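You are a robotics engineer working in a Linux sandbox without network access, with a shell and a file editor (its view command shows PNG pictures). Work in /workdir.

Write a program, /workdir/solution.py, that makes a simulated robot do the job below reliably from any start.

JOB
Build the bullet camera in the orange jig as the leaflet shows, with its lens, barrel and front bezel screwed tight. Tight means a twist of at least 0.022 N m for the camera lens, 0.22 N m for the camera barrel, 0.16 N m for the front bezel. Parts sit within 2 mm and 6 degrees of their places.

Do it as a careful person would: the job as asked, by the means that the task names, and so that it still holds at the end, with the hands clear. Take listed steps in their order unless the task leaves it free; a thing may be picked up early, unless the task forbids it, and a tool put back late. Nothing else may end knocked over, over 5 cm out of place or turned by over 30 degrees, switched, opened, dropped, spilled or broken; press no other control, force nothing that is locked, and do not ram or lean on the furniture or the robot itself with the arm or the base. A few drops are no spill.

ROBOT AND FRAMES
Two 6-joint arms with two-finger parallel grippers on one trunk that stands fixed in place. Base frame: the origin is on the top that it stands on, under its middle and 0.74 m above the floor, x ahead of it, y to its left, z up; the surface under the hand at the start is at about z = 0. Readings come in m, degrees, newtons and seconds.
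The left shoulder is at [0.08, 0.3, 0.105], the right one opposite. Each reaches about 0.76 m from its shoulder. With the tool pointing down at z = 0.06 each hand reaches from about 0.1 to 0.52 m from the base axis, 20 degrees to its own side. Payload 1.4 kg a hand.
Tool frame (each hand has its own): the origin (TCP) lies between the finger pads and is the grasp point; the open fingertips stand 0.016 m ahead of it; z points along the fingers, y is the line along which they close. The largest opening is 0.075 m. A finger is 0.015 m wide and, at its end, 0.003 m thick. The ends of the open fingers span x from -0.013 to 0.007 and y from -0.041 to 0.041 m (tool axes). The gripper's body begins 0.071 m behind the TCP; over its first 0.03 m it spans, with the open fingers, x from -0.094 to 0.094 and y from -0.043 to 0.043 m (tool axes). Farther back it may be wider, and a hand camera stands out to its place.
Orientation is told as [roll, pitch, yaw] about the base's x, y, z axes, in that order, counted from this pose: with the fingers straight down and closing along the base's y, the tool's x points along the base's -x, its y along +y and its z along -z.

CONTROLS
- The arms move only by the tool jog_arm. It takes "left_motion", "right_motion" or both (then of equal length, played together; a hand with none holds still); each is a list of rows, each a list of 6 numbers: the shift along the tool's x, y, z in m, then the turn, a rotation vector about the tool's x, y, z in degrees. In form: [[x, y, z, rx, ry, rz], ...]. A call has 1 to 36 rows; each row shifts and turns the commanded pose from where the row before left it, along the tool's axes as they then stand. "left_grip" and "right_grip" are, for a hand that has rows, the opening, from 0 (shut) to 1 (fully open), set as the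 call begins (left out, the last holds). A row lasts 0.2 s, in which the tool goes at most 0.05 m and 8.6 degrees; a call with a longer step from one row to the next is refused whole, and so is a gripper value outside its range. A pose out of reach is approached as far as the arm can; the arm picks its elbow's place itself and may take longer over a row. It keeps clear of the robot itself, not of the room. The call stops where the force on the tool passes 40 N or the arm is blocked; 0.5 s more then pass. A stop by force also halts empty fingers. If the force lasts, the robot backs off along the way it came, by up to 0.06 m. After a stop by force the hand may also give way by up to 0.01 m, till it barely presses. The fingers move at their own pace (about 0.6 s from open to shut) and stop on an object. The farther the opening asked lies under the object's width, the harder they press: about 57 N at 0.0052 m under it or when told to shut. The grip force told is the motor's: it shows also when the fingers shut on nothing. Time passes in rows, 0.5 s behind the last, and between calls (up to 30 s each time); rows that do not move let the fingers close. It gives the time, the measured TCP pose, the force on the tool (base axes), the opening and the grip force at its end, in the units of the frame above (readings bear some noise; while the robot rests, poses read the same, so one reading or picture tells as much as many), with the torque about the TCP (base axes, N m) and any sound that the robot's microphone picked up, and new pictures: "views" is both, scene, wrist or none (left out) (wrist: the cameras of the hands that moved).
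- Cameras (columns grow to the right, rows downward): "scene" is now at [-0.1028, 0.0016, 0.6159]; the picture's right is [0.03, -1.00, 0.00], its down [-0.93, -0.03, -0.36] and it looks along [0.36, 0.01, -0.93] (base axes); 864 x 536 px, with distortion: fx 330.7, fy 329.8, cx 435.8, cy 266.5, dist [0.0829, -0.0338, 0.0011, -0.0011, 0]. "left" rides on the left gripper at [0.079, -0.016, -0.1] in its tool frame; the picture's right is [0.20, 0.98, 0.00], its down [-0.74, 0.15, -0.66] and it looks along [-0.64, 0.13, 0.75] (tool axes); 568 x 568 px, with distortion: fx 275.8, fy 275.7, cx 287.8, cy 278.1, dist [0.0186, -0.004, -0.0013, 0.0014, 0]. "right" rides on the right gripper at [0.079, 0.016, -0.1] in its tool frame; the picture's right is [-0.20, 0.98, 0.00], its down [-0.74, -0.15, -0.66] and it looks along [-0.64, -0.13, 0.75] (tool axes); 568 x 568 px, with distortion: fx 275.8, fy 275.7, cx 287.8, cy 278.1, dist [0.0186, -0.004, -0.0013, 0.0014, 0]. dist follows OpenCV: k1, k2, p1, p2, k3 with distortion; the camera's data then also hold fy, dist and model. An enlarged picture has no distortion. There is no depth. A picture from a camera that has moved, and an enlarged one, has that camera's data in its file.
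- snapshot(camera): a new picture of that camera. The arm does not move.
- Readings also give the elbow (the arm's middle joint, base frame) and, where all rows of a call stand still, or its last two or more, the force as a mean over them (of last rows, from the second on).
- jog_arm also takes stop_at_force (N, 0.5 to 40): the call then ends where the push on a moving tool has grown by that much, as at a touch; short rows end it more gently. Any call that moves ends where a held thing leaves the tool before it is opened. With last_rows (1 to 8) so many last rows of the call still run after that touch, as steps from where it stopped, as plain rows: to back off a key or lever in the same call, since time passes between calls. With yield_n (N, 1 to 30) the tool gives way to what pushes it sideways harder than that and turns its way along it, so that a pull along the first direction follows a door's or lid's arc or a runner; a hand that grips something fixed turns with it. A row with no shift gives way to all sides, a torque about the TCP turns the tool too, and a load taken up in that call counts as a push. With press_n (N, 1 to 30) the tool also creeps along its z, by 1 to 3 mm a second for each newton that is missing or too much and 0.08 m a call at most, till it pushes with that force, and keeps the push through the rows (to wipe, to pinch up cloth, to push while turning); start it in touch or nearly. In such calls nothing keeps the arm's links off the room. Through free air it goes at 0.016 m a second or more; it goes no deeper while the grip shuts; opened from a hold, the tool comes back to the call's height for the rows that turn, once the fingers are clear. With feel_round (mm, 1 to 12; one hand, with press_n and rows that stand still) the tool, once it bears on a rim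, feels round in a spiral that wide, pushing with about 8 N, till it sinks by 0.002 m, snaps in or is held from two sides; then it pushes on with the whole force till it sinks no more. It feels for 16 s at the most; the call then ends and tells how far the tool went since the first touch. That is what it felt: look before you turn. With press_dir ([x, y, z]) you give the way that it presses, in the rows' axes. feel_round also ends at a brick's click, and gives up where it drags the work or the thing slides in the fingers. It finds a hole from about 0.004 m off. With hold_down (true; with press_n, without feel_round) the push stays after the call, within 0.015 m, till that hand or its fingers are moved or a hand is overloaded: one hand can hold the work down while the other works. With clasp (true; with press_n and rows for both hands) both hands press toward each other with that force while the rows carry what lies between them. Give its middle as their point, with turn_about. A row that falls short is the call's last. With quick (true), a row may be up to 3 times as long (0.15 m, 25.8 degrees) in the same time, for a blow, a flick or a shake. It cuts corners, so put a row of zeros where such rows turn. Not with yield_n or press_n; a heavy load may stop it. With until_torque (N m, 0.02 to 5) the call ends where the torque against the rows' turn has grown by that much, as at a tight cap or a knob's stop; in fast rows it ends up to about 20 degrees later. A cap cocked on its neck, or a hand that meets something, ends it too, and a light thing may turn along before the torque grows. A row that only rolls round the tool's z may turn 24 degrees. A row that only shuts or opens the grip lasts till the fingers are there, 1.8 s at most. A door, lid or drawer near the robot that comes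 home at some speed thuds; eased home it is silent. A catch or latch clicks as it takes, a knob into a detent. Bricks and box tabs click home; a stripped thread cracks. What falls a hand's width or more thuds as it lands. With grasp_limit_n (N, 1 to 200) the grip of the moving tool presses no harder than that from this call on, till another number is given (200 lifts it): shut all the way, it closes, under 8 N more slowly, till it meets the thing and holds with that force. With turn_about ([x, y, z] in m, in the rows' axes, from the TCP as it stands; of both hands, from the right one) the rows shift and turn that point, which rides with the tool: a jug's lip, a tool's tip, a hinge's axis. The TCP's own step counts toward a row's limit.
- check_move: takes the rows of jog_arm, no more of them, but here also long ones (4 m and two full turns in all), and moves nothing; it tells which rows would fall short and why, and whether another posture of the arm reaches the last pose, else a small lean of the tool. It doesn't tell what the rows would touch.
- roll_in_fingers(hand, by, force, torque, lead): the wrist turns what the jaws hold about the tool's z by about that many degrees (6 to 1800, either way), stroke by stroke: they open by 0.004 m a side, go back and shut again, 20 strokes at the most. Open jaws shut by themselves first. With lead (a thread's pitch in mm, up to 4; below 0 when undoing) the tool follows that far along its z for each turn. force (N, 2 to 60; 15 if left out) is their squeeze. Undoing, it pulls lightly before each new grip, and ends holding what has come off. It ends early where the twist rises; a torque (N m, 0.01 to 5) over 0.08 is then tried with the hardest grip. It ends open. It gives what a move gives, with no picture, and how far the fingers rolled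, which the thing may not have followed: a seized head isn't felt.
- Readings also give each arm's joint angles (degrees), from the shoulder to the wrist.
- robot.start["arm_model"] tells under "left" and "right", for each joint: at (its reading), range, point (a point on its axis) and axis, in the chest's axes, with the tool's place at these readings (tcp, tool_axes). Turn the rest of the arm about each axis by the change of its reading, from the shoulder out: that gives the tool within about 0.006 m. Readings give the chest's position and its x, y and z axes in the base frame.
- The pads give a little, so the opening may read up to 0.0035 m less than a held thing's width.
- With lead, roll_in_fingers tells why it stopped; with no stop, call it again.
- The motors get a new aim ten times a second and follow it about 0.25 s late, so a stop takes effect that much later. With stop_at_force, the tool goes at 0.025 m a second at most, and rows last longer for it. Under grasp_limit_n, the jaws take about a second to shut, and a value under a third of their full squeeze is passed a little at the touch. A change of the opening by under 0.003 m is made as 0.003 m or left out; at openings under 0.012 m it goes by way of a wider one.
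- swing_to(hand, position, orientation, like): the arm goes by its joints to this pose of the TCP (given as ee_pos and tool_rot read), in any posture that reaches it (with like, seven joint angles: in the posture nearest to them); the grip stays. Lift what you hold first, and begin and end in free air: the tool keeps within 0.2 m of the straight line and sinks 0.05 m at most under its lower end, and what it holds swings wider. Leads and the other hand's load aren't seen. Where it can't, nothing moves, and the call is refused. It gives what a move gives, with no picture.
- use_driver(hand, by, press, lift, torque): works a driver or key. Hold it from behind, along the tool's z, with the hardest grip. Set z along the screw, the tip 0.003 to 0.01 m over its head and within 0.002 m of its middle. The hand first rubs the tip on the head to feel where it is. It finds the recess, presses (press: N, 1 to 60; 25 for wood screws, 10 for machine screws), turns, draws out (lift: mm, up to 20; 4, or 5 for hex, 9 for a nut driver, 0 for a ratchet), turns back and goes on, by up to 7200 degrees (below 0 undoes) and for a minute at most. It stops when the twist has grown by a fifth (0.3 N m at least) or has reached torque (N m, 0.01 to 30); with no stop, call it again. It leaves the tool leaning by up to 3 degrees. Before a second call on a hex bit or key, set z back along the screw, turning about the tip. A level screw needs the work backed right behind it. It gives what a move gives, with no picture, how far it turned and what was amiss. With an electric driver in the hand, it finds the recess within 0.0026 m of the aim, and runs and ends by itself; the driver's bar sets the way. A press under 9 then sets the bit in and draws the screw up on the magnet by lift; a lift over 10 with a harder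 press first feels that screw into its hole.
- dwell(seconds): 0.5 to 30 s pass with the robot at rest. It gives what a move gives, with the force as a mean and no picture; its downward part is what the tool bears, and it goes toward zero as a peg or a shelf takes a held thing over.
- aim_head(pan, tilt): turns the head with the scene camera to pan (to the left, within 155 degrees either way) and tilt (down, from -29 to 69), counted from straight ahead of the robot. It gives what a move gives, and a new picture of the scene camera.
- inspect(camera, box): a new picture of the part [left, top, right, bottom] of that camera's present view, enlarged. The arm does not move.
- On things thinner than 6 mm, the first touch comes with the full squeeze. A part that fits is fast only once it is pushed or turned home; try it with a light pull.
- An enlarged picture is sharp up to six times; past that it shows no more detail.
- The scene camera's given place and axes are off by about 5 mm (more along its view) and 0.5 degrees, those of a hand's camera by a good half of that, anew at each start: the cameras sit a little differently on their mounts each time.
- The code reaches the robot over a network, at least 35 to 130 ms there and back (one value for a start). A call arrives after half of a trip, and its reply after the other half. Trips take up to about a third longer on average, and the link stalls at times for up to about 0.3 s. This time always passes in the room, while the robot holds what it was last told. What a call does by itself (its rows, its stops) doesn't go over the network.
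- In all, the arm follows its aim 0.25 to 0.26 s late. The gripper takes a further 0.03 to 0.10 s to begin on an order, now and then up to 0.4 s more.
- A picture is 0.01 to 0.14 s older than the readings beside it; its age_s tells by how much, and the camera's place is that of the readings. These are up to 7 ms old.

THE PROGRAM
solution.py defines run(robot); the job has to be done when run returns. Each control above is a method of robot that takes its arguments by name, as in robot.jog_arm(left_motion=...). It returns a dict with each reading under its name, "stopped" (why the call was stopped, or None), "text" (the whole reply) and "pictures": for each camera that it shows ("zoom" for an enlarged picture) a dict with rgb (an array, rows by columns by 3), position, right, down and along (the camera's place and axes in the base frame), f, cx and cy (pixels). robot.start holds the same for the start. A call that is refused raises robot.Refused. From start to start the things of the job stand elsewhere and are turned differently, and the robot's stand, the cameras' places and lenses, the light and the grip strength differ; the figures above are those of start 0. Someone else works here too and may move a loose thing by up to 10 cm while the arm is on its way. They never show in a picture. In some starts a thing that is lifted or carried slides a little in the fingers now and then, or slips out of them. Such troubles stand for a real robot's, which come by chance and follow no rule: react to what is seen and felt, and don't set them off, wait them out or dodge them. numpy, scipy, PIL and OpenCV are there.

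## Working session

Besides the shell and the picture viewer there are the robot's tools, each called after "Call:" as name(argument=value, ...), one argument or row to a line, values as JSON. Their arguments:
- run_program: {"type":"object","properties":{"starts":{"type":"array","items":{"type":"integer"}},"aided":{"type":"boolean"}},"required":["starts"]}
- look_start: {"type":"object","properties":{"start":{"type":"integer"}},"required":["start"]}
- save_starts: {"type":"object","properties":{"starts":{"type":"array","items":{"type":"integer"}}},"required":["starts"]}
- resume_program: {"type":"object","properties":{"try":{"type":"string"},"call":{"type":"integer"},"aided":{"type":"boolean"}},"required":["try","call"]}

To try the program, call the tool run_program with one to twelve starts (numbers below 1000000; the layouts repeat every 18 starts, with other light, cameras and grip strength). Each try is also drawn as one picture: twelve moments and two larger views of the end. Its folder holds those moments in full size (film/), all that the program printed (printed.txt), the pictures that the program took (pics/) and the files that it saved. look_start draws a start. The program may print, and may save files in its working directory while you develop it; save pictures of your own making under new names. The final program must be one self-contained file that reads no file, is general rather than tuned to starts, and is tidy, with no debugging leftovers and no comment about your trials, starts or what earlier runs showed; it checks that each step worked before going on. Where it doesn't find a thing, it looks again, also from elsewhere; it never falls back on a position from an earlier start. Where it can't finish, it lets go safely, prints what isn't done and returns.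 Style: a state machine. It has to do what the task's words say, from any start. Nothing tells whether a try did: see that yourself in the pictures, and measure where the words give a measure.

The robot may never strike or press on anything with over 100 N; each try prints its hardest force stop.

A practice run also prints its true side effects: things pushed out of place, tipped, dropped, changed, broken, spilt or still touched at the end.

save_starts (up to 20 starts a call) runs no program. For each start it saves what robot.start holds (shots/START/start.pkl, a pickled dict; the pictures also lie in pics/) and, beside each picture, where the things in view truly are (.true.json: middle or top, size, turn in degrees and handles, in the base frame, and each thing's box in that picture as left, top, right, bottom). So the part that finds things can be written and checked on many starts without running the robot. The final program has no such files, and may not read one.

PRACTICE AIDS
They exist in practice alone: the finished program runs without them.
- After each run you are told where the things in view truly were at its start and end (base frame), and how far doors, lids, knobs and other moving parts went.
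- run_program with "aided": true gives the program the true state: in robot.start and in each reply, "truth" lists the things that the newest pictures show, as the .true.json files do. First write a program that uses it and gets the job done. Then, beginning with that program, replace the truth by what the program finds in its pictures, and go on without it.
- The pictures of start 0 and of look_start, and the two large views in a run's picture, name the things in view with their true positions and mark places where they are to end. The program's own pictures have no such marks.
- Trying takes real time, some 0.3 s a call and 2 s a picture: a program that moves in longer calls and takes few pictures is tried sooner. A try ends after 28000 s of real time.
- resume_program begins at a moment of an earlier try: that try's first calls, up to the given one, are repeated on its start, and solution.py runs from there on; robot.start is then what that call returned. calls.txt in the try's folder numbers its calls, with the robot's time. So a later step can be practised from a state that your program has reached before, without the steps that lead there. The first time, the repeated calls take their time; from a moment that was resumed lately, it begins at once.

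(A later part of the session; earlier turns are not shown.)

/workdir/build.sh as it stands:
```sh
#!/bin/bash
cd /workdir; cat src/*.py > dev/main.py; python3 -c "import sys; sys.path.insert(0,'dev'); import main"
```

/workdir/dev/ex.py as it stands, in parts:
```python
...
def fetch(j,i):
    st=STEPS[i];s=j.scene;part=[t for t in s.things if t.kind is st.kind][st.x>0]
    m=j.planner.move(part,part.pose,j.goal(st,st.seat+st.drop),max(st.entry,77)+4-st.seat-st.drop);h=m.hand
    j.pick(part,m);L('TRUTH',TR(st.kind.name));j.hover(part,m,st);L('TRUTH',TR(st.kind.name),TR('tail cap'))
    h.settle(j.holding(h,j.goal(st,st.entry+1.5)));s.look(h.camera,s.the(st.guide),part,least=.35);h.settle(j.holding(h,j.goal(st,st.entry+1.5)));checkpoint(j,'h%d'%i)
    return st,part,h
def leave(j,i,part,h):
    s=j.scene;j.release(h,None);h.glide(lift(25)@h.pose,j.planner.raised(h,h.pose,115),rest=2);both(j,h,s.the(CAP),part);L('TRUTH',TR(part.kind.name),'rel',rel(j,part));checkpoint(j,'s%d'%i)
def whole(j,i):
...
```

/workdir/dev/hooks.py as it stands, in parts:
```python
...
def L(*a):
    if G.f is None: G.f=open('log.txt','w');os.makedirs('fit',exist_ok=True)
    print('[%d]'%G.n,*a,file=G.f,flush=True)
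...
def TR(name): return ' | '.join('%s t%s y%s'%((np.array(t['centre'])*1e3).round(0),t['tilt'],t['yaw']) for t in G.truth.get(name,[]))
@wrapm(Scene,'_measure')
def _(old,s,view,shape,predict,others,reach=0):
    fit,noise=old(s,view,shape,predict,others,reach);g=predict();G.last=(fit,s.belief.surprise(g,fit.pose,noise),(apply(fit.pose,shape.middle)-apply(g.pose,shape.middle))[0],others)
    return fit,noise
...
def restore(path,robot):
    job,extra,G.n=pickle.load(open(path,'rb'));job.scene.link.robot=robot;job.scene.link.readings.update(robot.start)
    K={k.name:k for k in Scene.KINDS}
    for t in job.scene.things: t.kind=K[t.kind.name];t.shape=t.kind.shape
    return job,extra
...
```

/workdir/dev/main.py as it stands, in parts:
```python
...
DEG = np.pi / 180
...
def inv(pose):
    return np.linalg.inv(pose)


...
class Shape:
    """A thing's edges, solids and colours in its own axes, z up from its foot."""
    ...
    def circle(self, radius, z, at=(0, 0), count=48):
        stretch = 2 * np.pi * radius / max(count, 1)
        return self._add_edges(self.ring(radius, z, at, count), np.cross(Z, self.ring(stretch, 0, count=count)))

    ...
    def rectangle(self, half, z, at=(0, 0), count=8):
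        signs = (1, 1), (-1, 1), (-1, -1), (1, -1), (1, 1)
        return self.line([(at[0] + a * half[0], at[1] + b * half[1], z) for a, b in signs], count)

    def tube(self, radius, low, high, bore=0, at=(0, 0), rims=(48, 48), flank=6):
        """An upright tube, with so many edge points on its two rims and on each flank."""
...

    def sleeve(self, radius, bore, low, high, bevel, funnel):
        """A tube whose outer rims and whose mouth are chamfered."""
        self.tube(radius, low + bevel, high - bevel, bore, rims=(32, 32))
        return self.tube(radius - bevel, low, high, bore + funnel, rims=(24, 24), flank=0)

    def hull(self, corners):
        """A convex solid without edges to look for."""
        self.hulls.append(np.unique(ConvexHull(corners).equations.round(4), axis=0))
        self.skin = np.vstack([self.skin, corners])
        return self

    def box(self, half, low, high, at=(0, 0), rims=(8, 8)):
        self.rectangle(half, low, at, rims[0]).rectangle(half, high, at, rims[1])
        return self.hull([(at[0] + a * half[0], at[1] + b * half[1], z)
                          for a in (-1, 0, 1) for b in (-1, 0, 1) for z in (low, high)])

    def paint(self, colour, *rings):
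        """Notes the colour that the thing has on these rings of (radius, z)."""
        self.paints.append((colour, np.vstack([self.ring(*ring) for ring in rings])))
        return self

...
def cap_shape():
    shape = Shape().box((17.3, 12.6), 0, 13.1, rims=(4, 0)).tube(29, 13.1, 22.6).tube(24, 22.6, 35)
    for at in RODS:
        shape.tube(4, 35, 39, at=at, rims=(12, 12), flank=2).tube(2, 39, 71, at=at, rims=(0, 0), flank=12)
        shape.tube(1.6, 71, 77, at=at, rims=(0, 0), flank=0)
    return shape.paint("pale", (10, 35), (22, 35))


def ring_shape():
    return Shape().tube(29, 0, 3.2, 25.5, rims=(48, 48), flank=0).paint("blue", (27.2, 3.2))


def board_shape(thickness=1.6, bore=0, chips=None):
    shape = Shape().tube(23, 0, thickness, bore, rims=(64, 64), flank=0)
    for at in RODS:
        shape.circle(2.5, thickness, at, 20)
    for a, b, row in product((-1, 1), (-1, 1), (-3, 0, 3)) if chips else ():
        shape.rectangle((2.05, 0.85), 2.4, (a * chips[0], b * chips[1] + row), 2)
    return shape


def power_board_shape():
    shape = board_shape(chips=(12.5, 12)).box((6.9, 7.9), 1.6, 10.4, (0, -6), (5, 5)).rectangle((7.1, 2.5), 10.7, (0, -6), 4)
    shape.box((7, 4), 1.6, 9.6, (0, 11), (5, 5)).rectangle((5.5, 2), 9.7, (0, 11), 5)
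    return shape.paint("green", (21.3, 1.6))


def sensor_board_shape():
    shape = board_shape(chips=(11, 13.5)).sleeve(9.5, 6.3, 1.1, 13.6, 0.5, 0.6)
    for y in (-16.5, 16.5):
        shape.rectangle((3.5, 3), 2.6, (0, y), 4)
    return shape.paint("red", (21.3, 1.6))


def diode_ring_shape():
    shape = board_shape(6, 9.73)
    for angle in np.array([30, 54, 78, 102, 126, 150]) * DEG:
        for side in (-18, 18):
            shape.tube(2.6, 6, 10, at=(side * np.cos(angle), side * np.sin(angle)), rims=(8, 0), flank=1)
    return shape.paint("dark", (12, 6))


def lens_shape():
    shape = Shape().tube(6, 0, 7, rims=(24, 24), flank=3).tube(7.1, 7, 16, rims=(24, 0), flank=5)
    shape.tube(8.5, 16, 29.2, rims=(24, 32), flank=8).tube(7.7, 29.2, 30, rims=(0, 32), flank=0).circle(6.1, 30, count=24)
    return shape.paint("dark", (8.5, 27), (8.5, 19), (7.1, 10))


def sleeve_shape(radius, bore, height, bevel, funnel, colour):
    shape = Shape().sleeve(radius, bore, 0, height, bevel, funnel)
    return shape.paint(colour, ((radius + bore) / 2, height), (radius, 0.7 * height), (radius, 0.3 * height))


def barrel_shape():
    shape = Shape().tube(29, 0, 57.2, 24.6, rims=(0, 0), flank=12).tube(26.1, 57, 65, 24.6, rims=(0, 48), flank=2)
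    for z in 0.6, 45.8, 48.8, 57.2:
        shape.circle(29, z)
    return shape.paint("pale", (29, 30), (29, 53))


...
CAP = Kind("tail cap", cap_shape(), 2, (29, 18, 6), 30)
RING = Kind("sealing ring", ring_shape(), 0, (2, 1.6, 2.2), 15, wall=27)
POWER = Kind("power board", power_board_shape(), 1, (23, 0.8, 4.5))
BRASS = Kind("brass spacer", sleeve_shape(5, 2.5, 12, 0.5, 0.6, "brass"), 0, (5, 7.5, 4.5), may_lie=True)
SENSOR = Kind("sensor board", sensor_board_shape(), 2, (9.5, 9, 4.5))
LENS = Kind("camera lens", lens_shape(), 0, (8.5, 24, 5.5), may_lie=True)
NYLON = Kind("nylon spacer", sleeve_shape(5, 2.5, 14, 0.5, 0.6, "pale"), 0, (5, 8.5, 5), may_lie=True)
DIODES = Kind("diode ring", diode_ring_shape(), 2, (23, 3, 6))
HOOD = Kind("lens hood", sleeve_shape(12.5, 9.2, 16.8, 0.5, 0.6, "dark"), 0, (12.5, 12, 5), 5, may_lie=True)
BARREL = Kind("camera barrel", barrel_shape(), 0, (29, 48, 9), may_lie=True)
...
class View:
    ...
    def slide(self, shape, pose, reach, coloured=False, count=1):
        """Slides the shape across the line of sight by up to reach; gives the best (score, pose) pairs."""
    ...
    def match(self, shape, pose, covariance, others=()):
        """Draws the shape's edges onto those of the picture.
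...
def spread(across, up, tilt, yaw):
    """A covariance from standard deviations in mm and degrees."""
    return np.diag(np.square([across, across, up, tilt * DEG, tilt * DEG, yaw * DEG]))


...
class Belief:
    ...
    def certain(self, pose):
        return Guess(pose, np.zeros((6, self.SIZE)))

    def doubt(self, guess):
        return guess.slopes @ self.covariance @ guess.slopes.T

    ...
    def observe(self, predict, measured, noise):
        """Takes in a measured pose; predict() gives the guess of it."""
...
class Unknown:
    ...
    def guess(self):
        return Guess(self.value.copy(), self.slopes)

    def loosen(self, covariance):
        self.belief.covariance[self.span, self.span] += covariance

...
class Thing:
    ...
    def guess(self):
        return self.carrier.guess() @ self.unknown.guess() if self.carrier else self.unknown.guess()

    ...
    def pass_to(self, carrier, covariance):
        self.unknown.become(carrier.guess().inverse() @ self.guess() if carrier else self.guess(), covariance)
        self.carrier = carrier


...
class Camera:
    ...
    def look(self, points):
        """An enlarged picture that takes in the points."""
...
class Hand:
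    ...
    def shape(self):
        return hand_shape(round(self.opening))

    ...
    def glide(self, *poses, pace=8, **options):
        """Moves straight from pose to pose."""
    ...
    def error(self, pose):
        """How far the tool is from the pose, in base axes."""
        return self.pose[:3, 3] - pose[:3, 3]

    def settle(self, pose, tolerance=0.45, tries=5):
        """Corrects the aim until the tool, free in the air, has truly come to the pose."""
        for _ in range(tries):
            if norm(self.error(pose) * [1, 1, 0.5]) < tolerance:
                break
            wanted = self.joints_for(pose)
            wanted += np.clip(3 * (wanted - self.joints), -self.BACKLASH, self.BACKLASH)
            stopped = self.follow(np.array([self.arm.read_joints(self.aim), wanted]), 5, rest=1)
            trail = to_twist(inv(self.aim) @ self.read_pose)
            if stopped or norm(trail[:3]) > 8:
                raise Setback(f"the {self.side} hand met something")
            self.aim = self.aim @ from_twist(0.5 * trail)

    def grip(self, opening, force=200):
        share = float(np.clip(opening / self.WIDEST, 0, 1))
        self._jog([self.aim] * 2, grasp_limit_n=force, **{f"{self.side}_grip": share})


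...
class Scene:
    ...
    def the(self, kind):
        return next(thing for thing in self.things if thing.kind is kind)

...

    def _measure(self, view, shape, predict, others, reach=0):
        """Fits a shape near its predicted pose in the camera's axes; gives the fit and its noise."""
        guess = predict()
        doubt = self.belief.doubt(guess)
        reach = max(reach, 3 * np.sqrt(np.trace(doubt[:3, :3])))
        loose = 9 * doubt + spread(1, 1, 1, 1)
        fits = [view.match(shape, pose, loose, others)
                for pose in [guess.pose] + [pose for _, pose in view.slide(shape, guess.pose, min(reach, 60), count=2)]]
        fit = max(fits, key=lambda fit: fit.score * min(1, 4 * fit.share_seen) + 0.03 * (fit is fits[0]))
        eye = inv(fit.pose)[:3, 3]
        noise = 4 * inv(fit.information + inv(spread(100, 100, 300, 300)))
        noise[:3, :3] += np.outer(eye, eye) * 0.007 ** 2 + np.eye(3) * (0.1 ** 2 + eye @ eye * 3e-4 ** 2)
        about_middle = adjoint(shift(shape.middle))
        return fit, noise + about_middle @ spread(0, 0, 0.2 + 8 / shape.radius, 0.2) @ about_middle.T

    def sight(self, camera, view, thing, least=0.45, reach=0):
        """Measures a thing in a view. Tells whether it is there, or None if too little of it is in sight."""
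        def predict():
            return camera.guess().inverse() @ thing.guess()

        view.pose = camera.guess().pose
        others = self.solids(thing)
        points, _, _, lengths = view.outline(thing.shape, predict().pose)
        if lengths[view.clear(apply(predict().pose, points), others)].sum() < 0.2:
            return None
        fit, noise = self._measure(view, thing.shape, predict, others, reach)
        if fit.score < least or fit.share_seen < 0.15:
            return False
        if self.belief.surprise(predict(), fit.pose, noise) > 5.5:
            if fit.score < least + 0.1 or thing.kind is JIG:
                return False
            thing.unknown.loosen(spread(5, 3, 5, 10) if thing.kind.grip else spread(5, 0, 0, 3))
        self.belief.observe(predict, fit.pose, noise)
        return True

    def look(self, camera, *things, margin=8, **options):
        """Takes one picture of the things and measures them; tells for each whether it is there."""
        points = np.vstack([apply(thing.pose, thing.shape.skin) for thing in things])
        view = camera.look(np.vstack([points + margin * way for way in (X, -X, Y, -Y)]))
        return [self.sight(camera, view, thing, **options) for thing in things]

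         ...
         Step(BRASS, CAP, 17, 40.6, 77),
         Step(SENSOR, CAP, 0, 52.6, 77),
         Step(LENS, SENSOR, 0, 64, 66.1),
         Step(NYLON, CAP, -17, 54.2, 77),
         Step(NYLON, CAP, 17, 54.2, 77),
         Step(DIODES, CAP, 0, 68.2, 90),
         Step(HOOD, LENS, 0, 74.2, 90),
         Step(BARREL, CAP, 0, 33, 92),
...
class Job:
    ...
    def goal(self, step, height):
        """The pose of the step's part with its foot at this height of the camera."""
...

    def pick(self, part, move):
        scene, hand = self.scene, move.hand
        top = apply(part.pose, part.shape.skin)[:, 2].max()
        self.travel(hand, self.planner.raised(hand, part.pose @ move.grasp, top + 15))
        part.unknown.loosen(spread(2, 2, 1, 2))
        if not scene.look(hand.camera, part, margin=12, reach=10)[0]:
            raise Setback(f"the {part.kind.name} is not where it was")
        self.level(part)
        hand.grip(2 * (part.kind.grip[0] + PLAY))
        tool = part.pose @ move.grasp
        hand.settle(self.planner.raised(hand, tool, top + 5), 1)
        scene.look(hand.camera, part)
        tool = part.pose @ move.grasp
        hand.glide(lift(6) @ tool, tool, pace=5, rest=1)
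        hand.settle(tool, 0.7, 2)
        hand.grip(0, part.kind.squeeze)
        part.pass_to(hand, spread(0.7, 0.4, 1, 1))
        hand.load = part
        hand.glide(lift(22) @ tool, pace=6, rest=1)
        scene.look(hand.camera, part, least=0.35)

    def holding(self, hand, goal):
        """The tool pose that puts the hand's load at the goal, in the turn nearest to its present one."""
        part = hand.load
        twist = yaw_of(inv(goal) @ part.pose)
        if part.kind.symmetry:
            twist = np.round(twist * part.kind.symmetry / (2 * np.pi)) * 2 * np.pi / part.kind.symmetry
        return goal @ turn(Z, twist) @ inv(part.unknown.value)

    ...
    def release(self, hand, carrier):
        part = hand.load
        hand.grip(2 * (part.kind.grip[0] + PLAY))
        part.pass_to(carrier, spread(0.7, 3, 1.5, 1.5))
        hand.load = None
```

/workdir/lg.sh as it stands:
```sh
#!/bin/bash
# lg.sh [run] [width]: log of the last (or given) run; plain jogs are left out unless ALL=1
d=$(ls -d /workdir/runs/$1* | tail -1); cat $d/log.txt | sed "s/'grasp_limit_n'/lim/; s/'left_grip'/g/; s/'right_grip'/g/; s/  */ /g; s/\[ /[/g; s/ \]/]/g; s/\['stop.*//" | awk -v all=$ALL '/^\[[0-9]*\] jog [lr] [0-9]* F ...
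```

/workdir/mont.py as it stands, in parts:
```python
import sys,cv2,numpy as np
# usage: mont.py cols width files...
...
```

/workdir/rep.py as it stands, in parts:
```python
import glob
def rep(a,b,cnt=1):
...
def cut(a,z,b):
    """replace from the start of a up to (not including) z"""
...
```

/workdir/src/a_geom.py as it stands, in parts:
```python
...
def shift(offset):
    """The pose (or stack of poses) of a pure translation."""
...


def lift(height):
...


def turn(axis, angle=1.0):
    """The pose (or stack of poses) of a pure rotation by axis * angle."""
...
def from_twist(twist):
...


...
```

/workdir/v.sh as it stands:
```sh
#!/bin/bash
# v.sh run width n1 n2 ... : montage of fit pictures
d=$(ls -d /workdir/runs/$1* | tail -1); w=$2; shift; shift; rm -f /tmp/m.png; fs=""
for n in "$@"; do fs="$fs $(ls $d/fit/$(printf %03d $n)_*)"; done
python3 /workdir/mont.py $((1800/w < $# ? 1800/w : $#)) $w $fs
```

```bash
cd /workdir && python3 - <<'E'
from rep import *
cut('    def sleeve(self',"    def hull(self",'''    def sleeve(self, radius, low, high, bore=0, bevel=0.4):
        """A tube with chamfered rims."""
        self.tube(radius, low + bevel, high - bevel, bore, rims=(40, 40), flank=min(8, int((high - low) / 2)))
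        return self.tube(radius - bevel, low, high, bore and bore + bevel, rims=(24, 24), flank=0)

''')
rep("Shape().tube(23, 0, thickness, bore, rims=(64, 64), flank=0)","Shape().sleeve(23, 0, thickness, bore)")
rep(".sleeve(9.5, 6.3, 1.1, 13.6, 0.5, 0.6)",".sleeve(9.5, 1.2, 13.6, 6.35)")
rep("height, bevel, funnel, colour):\n    shape = Shape().sleeve(radius, bore, 0, height, bevel, funnel)","height, colour):\n    shape = Shape().sleeve(radius, 0, height, bore)")
rep("2.5, 12, 0.5, 0.6,","2.55, 12.4,");rep("2.5, 14, 0.5, 0.6,","2.55, 14,");rep("16.8, 0.5, 0.6,","17.3,")
rep("box((6.9, 7.9), 1.6, 10.4, (0, -6), (5, 5)).rectangle((7.1, 2.5), 10.7,","box((7, 7.8), 1.6, 10.5, (0, -6), (5, 5)).rectangle((7.3, 2.5), 10.8,")
rep("1.6, 9.6, (0, 11), (5, 5)).rectangle((5.5, 2), 9.7,","1.6, 10.5, (0, 11), (5, 5)).rectangle((5.5, 2.05), 10.8,")
rep("Shape().tube(6, 0, 7, rims=(24, 24), flank=3).tube(7.1, 7, 16,","Shape().tube(6, 0, 7, rims=(24, 24), flank=3).tube(7.1, 7, 15,")
rep("8.5, 16, 29.2, rims=(24, 32), flank=8).tube(7.7, 29.2, 30, rims=(0, 32), flank=0).circle(6.1,","8.5, 15, 29, rims=(24, 32), flank=8).tube(7.6, 29, 30, rims=(0, 32), flank=0).circle(6,")
rep("57.2","57.6",0);rep("26.1, 57, 65, 24.6","26.1, 57, 65, 24.8")
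E
./build.sh; export OMP_NUM_THREADS=1 OPENBLAS_NUM_THREADS=1
(python3 dev/refit.py RING 'Shape().sleeve(29,0,3.5,25.5,0.3)' "3.5 25.5 0.3" 020 022
python3 dev/refit.py CAP 'S=Shape().box((17.3, 12.6), 0, 13, rims=(4, 0)).sleeve(29,13.0,23,0,0.6).sleeve(24.0,22,35,0,0.41)
for a in (-17,17): S.tube(4.0,35,39,at=(a,0),rims=(12,12),flank=2).tube(2.0,39,71,at=(a,0),rims=(0,0),flank=12).tube(0.8,71,77,at=(a,0),rims=(0,8),flank=0)' "17.3 12.6 13.0 23 0.6 24.0 0.41 17 4.0 39 2.0 0.8 77" 014 022
python3 dev/refit.py DIODES 'S=Shape().sleeve(23,0,6.0,9.7,0.4).circle(2.5,6.0,(17,0),20).circle(2.5,6.0,(-17,0),20)
for angle in np.array([30, 54, 78, 102, 126, 150]) * DEG:
        for side in (-18, 18): S.tube(2.6, 6.0, 10, at=(side * np.cos(angle), side * np.sin(angle)), rims=(8, 0), flank=1).circle(1.5,12,(side * np.cos(angle), side * np.sin(angle)),6)' "6.0 9.7 0.4 2.5 17 18 2.6 1.5 12" 022) > /tmp/a.txt &
python3 dev/refit.py SENSOR 'S=Shape().sleeve(23.0,0,1.6,0,0.3).sleeve(9.5,1.2,13.6,6.35).circle(2.5,1.6,(17,0),20).circle(2.5,1.6,(-17,0),20).rectangle((3.5,3),2.6,(0,16.5),4).rectangle((3.5,3),2.6,(0,-16.5),4)
for a,b,r in product((-1,1),(-1,1),(-3,0,3)): S.rectangle((2.05,0.85),2.4,(a*11,b*13.5+r),2)' "23.0 0.3 9.5 13.6 6.35 2.5 16.5 2.6 2.05 0.85 2.4 11 13.5" 021 022; wait; cat /tmp/a.txt; python3 mont.py 1 1500 /tmp/r_CAP.png /tmp/r_SENSOR.png
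```

```text
12 score 0.701 [0.56 0.59 0.6  0.61 0.65 0.7  0.7  0.71 0.71 0.71 0.73 0.73]
12 score 0.811 [0.69 0.75 0.75 0.78 0.79 0.81 0.81 0.81 0.82 0.82 0.82 0.83]
23.0->22.99(0.02)  0.3->0.07(0.01)  9.5->9.48(0.01)  13.6->13.57(0.02)  6.35->6.37(0.01)  2.5->2.53(0.01)  16.5->16.51(0.02)  2.6->2.69(0.02)  2.05->1.65(0.01)  0.85->0.89(0.01)  2.4->2.38(0.02)  11->11.03(0.01)  13.5->13.50(0.01)
12 score 0.751 [0.58 0.6  0.66 0.68 0.71 0.75 0.75 0.78 0.78 0.79 0.8  0.81]
12 score 0.834 [0.64 0.8  0.81 0.81 0.82 0.82 0.84 0.85 0.85 0.89 0.89 0.89]
3.5->3.95(0.02)  25.5->25.55(0.01)  0.3->0.36(0.01)
3 score 0.498 [0.48 0.5  0.6 ]Traceback (most recent call last):
  File "/workdir/dev/refit.py", line 36, in <module>
    Jd=np.array([((v.project(apply(T,raw(s,eye)[0][ok]))-uv)*n).sum(1)/.01 for s in SS]).T
                                     ~~~~~~~~~~~~~^^^^
IndexError: boolean index did not match indexed array along axis 0; size of axis is 412 but size of corresponding boolean axis is 414
Traceback (most recent call last):
  File "/workdir/dev/refit.py", line 36, in <module>
    Jd=np.array([((v.project(apply(T,raw(s,eye)[0][ok]))-uv)*n).sum(1)/.01 for s in SS]).T
                                     ~~~~~~~~~~~~~^^^^
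IndexError: boolean index did not match indexed array along axis 0; size of axis is 494 but size of corresponding boolean axis is 492
```

View /tmp/m.png

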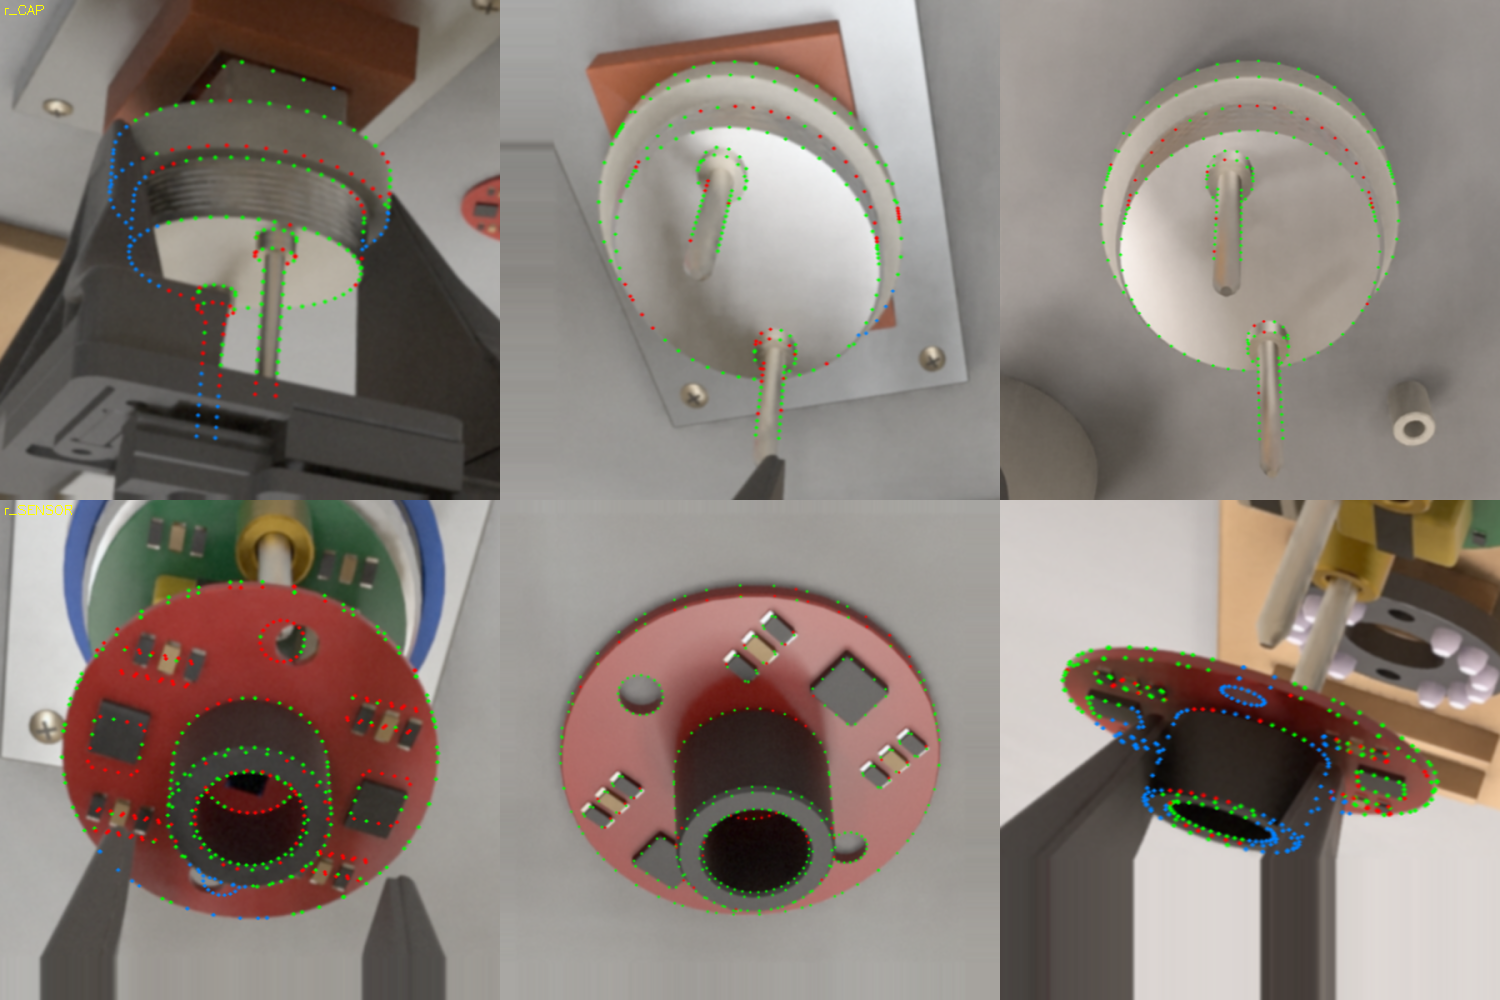

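```bash
cd /workdir && python3 - <<'E'
from rep import *
rep("flank=min(8, int((high - low) / 2)))","flank=6 if high - low > 8 else 1)")
rep("Shape().sleeve(23, 0, thickness, bore)","Shape().tube(23, 0, thickness, bore, rims=(64, 64), flank=0)")
rep("(2.05, 0.85)","(1.65, 0.9)");rep("(3.5, 3), 2.6,","(3.5, 3), 2.7,")
rep("tube(29, 0, 3.2, 25.5, rims=(48, 48), flank=0).paint(\"blue\", (27.2, 3.2))","sleeve(29, 0, 4, 25.55).paint(\"blue\", (27.2, 4))")
rep("(2, 1.6, 2.2), 15","(2, 2, 2.2), 15")
E
./build.sh; export OMP_NUM_THREADS=1 OPENBLAS_NUM_THREADS=1
python3 dev/refit.py CAP 'S=Shape().box((17.3, 12.6), 0, 13, rims=(4, 0)).sleeve(29,13.0,23,0,0.6).sleeve(24.0,22,35,0,0.41)
for a in (-17,17): S.tube(4.0,35,39,at=(a,0),rims=(12,12),flank=2).tube(2.0,39,71,at=(a,0),rims=(0,0),flank=12).tube(0.8,71,77,at=(a,0),rims=(0,8),flank=0)' "17.3 12.6 13.0 23 0.6 24.0 0.41 17 4.0 39 2.0 0.8 77" 014 022 > /tmp/a.txt &
python3 dev/refit.py DIODES 'S=Shape().sleeve(23,0,6.0,9.7,0.3).circle(2.5,6.0,(17,0),20).circle(2.5,6.0,(-17,0),20)
for angle in np.array([30, 54, 78, 102, 126, 150]) * DEG:
        for side in (-18, 18): S.tube(2.6, 6.0, 10, at=(side * np.cos(angle), side * np.sin(angle)), rims=(8, 0), flank=1).circle(1.5,11.5,(side * np.cos(angle), side * np.sin(angle)),6)' "6.0 9.7 0.3 2.5 17 18 2.6 1.5 11.5" 022;  python3 dev/refit.py POWER power_board_shape "12.5 12 7.8 10.5 6 7.3 2.5 10.8 7 11 5.5 2.05" 021 022; wait; cat /tmp/a.txt
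```

```text
3 score 0.588 [0.58 0.59 0.66]
3 score 0.874 [0.85 0.87 0.89]
6.0->6.04(0.03)  9.7->9.75(0.01)  0.3->0.00(0.01)  2.5->2.52(0.01)  17->17.08(0.02)  18->18.10(0.01)  2.6->2.59(0.01)  1.5->1.63(0.01)  11.5->10.27(0.03)
12 score 0.697 [0.57 0.66 0.68 0.68 0.69 0.69 0.7  0.7  0.73 0.75 0.75 0.76]
12 score 0.709 [0.58 0.68 0.68 0.69 0.7  0.7  0.71 0.72 0.74 0.74 0.75 0.77]
12.5->12.49(0.01)  12->12.04(0.01)  7.8->7.70(0.01)  10.5->10.32(0.02)  6->5.96(0.02)  7.3->7.31(0.02)  2.5->2.54(0.02)  10.8->10.68(0.02)  7->7.03(0.01)  11->11.07(0.01)  5.5->5.56(0.01)  2.05->2.09(0.01)
14 score 0.690 [0.59 0.64 0.64 0.66 0.68 0.69 0.69 0.69 0.7  0.71 0.71 0.72 0.72 0.72]
14 score 0.778 [0.68 0.73 0.75 0.75 0.76 0.77 0.77 0.78 0.79 0.79 0.79 0.8  0.83 0.83]
17.3->17.13(0.22)  12.6->12.46(0.18)  13.0->12.99(0.04)  23->23.04(0.03)  0.6->0.34(0.02)  24.0->24.03(0.01)  0.41->-0.02(0.01)  17->17.02(0.01)  4.0->4.01(0.01)  39->39.02(0.02)  2.0->2.02(0.01)  0.8->0.76(0.01)  77->77.15(0.03)
```

```bash
cd /workdir && python3 - <<'E'
from rep import *
rep("box((17.3, 12.6), 0, 13.1, rims=(4, 0)).tube(29, 13.1, 22.6).tube(24, 22.6, 35)","box((17.1, 12.5), 0, 13, rims=(4, 0)).sleeve(29, 13, 23).tube(24, 23, 35, rims=(24, 64))")
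rep("""tube(2, 39, 71, at=at, rims=(0, 0), flank=12)
        shape.tube(1.6, 71, 77, at=at, rims=(0, 0), flank=0)""","""tube(2, 39, 74, at=at, rims=(0, 0), flank=16)
        shape.tube(0.78, 74, 77.1, at=at, rims=(0, 8), flank=0)""")
rep("""            shape.tube(2.6, 6, 10, at=(side * np.cos(angle), side * np.sin(angle)), rims=(8, 0), flank=1)""","""            at = side * np.cos(angle), side * np.sin(angle)
            shape.tube(2.6, 6, 9.5, at=at, rims=(8, 0), flank=1).circle(1.6, 10.2, at, 6)""")
rep("box((7, 7.8), 1.6, 10.5,","box((7, 7.7), 1.6, 10.3,");rep("1.6, 10.5, (0, 11)","1.6, 10.4, (0, 11)");rep("10.8,","10.7,",2)
rep("""        fits = [view.match(shape, pose, loose, others)
                for pose in [guess.pose] + [pose for _, pose in view.slide(shape, guess.pose, min(reach, 60), count=2)]]
        fit = max(fits, key=lambda fit: fit.score * min(1, 4 * fit.share_seen) + 0.03 * (fit is fits[0]))
""","""
        def better(fit, starts):
            fits = [fit] + [view.match(shape, start, loose, others) for start in starts]
            return max(fits, key=lambda rival: rival.score * min(1, 4 * rival.share_seen) + 0.02 * (rival is fit))

        fit = better(view.match(shape, guess.pose, loose, others),
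                     [pose for _, pose in view.slide(shape, guess.pose, min(reach, 60), count=2)])
        if turnable and doubt[5, 5] > (0.8 * DEG) ** 2:
            fit = better(fit, fit.pose @ turn(Z, np.array([-9, -6, -3, 3, 6, 9]) * DEG))
""")
rep("predict, others, reach=0):","predict, others, reach=0, turnable=False):")
rep("self._measure(view, thing.shape, predict, others, reach)","self._measure(view, thing.shape, predict, others, reach, thing.kind.grip and thing.kind.symmetry)")
rep("""        part.pass_to(hand, spread(0.7, 0.4, 1, 1))
""","""        part.pass_to(hand, spread(0.7, 0.4, 1, 1))
        self.centre_between_fingers(part)
""")
rep("""    def pick(self, part, move):""",'''    def centre_between_fingers(self, part):
        """Takes in that the pads hold a part by its middle, with its axis in their plane."""
        if not part.kind.wall:
            held = part.unknown.value @ lift(part.kind.grip[1])
            point = self.scene.belief.certain(inv(part.unknown.value) @ shift(held[:3, 3]))
            centred = shift(held[:3, 3] * [1, 0, 1]) @ turn(np.cross(held[:3, 2], -held[1, 2] * Y))
            across = np.r_[0, 0, 0, np.cross(held[:3, 2], Y)]
            sure = np.diag([1e-4, 1 / 0.2 ** 2, 1e-4, 1, 1, 1]) + np.outer(across, across) / (0.7 * DEG) ** 2
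            self.scene.belief.observe(lambda: part.unknown.guess() @ point, centred, inv(sure))

    def pick(self, part, move):''')
rep("""        part.pass_to(carrier, spread(0.7, 3, 1.5, 1.5))
""","""        part.pass_to(carrier, spread(0.7, 3, 1.5, 1.5))
        self.scene.the(CAP).unknown.loosen(spread(0.7, 0.05, 0.1, 1))
""")
rep("from_twist(0.5 * trail)","from_twist(0.35 * trail)")
rep("def settle(self, pose, tolerance=0.45, tries=5)","def settle(self, pose, tolerance=0.5, tries=4)")
for a,b in ("0, 52.6, 77","0, 53, 77"),("64, 66.1","64, 66.6"),("54.2, 77","54.6, 77"),("68.2, 90","68.6, 90"),("74.2, 90","74.6, 90"): rep(a,b,0)
E
./build.sh; sed -i 's/def _(old,s,view,shape,predict,others,reach=0):/def _(old,s,view,shape,predict,others,*a):/; s/old(s,view,shape,predict,others,reach)/old(s,view,shape,predict,others,*a)/' dev/hooks.py
sed -i 's/j.release(h,None)/j.release(h,s.the(CAP))/' dev/ex.py
cat > solution.py <<'E'
import sys; sys.path.insert(0,'/workdir/dev')
from ex import *
@guarded
def run(robot):
    j,_=restore('/workdir/runs/021_start10/s3.pkl',robot);s=j.scene;cap=s.the(CAP);cap.unknown.loosen(spread(1,.5,.3,1))
    st,part,h=fetch(j,4)
    for d in [0*X,Y,-Y,X,-X,1.7*Y,-1.7*Y,1.7*X,-1.7*X,2.6*Y,2.6*X]:
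        T=lambda z:j.holding(h,j.goal(st,z))@shift(d)
        h.settle(T(78.5));L('OFFSET',d)
        for z in 75,73,71:
            h.glide(T(z),pace=1,rest=1);L('z',z,h.error(T(z)))
            if h.error(T(z))[2]>2.8: break
        L('TRUTH',TR('brass spacer'),TR('tail cap'))
        h.glide(T(79),pace=3,rest=1);cap.unknown.loosen(spread(.7,.05,.1,1));part.unknown.loosen(spread(.3,.3,2,0));s.look(h.camera,cap,part)
E
```

```text
(no output)
```

Call:
resume_program(
  try="021_start10",
  call=193,
  aided=true,
)

```text
start 10: the program ran to its end; ended at 359 s after 14 calls; force stops 0; side effects: cam low0 is still touched; picture: runs/023_start10/film.png
truly, at the start (base frame, m): tail cap middle [0.389, -0.106, 0.039], turned -26.0 degrees; sealing ring middle [0.296, 0.307, 0.018], turned -96.0 degrees; power board middle [0.204, 0.228, 0.021], turned -96.0 degrees; sensor board middle [0.375, 0.039, 0.007], turned -68.0 degrees; diode ring middle [0.287, 0.219, 0.019], turned -96.0 degrees; lens hood middle [0.207, 0.08, 0.009], turned 81.0 degrees; brass spacer middle [0.111, -0.101, 0.006], turned 99.0 degrees; nylon spacer middle [0.214, 0.018, 0.007], turned -37.0 degrees; brass spacer middle [0.14, 0.084, 0.006], turned -100.0 degrees; nylon spacer middle [0.457, -0.108, 0.007], turned 22.0 degrees; camera lens middle [0.241, -0.179, 0.024], turned 87.0 degrees; camera barrel middle [0.407, -0.207, 0.033], turned 78.0 degrees; front bezel middle [0.413, 0.163, 0.007], turned -17.0 degrees; ribbed parts board middle [0.25, 0.268, 0.008], turned -96.0 degrees; leaflet middle [0.581, 0.139, 0.133], turned -88.0 degrees; peg board middle [0.268, -0.13, 0.008], turned -93.0 degrees
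truly, at the end (base frame, m): tail cap middle [0.278, 0.079, 0.049], turned 90.0 degrees; sealing ring middle [0.279, 0.079, 0.035], turned -140.0 degrees; power board middle [0.278, 0.079, 0.054], turned -90.0 degrees; sensor board middle [0.375, 0.039, 0.007], turned -68.0 degrees; diode ring middle [0.287, 0.219, 0.019], turned -96.0 degrees; lens hood middle [0.207, 0.08, 0.009], turned 81.0 degrees; brass spacer middle [0.277, 0.062, 0.098], turned 100.0 degrees; nylon spacer middle [0.214, 0.018, 0.007], turned -37.0 degrees; brass spacer middle [0.279, 0.096, 0.057], turned -101.0 degrees; nylon spacer middle [0.457, -0.108, 0.007], turned 22.0 degrees; camera lens middle [0.241, -0.179, 0.024], turned 87.0 degrees; camera barrel middle [0.407, -0.207, 0.033], turned 78.0 degrees; front bezel middle [0.413, 0.163, 0.007], turned -17.0 degrees; peg board middle [0.268, -0.13, 0.008], turned -93.0 degrees; ribbed parts board middle [0.25, 0.268, 0.008], turned -96.0 degrees; leaflet middle [0.581, 0.139, 0.133], turned -88.0 degrees
EXC Setback('no free way was found')
```

```bash
cd /workdir && ./lg.sh | cut -d' ' -f2- | grep -v settled | sed 's/\] \[[^]]*\] w8.*//'
```

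```text
plan brass spacer 3.0 2.1s ('left', 'lean 0', '[-84. 41. 72. 65. 2. 5.]', '[-52. 18. 96. 65. 1. 36.]')
see l brass spacer True s0.82 v1.00 m1.4 [2.8 0.4 1.6] [115.1 -104.4 -0.3] t0.4 y-0.0 #1
jog l 2 {lim: 200, g: 0.24} F [-0.5, -0.8, 0.3] [0.03, 0.01, 0.0] w18.0 0.1 t 347.0 
see l brass spacer True s0.84 v1.00 m4.5 [-1.8 -0.2 -0.3] [114.4 -104.4 0.] t0.0 y-0.0 #2
jog l 2 {lim: 20, g: 0.0} F [-0.2, 3.7, 0.5
see l brass spacer True s0.85 v0.63 m1.5 [0.1 -0. 1.6] [114.3 -104.9 19.8] t0.4 y-0.1 #3
TRUTH [111. -102. 26.] t0 y100.0 | [279. 96. 57.] t0 y-101.0
see l tail cap True s0.74 v0.33 m1.4 [-0.6 1.2 0.8] [281.1 77.1 10.5] t0.2 y-90.2 #4
see l brass spacer True s0.77 v0.63 m1.5 [-0. -0.2 2.1] [280. 57.9 95.7] t0.3 y0.1 #5
EXC Setback('no free way was found') [('run', 79), ('run', 6), ('fetch', 13), ('hover', 1499), ('travel', 1398), ('route', 1276)]
```

```bash
cd /workdir && export OMP_NUM_THREADS=1 OPENBLAS_NUM_THREADS=1; python3 dev/refit.py BRASS 'Shape().sleeve(5,0,12.4,2.55,0.4)' "2.55 12.4 0.4" 021 022 023; ./v.sh 023 600 2 3 5
```

```text
24 score 0.827 [0.26 0.6  0.71 0.77 0.79 0.8  0.83 0.85 0.86 0.87 0.89 0.91]
24 score 0.838 [0.29 0.61 0.73 0.78 0.8  0.83 0.85 0.86 0.87 0.87 0.9  0.92]
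2.55->2.57(0.01)  12.4->12.43(0.04)  0.4->0.42(0.01)
```

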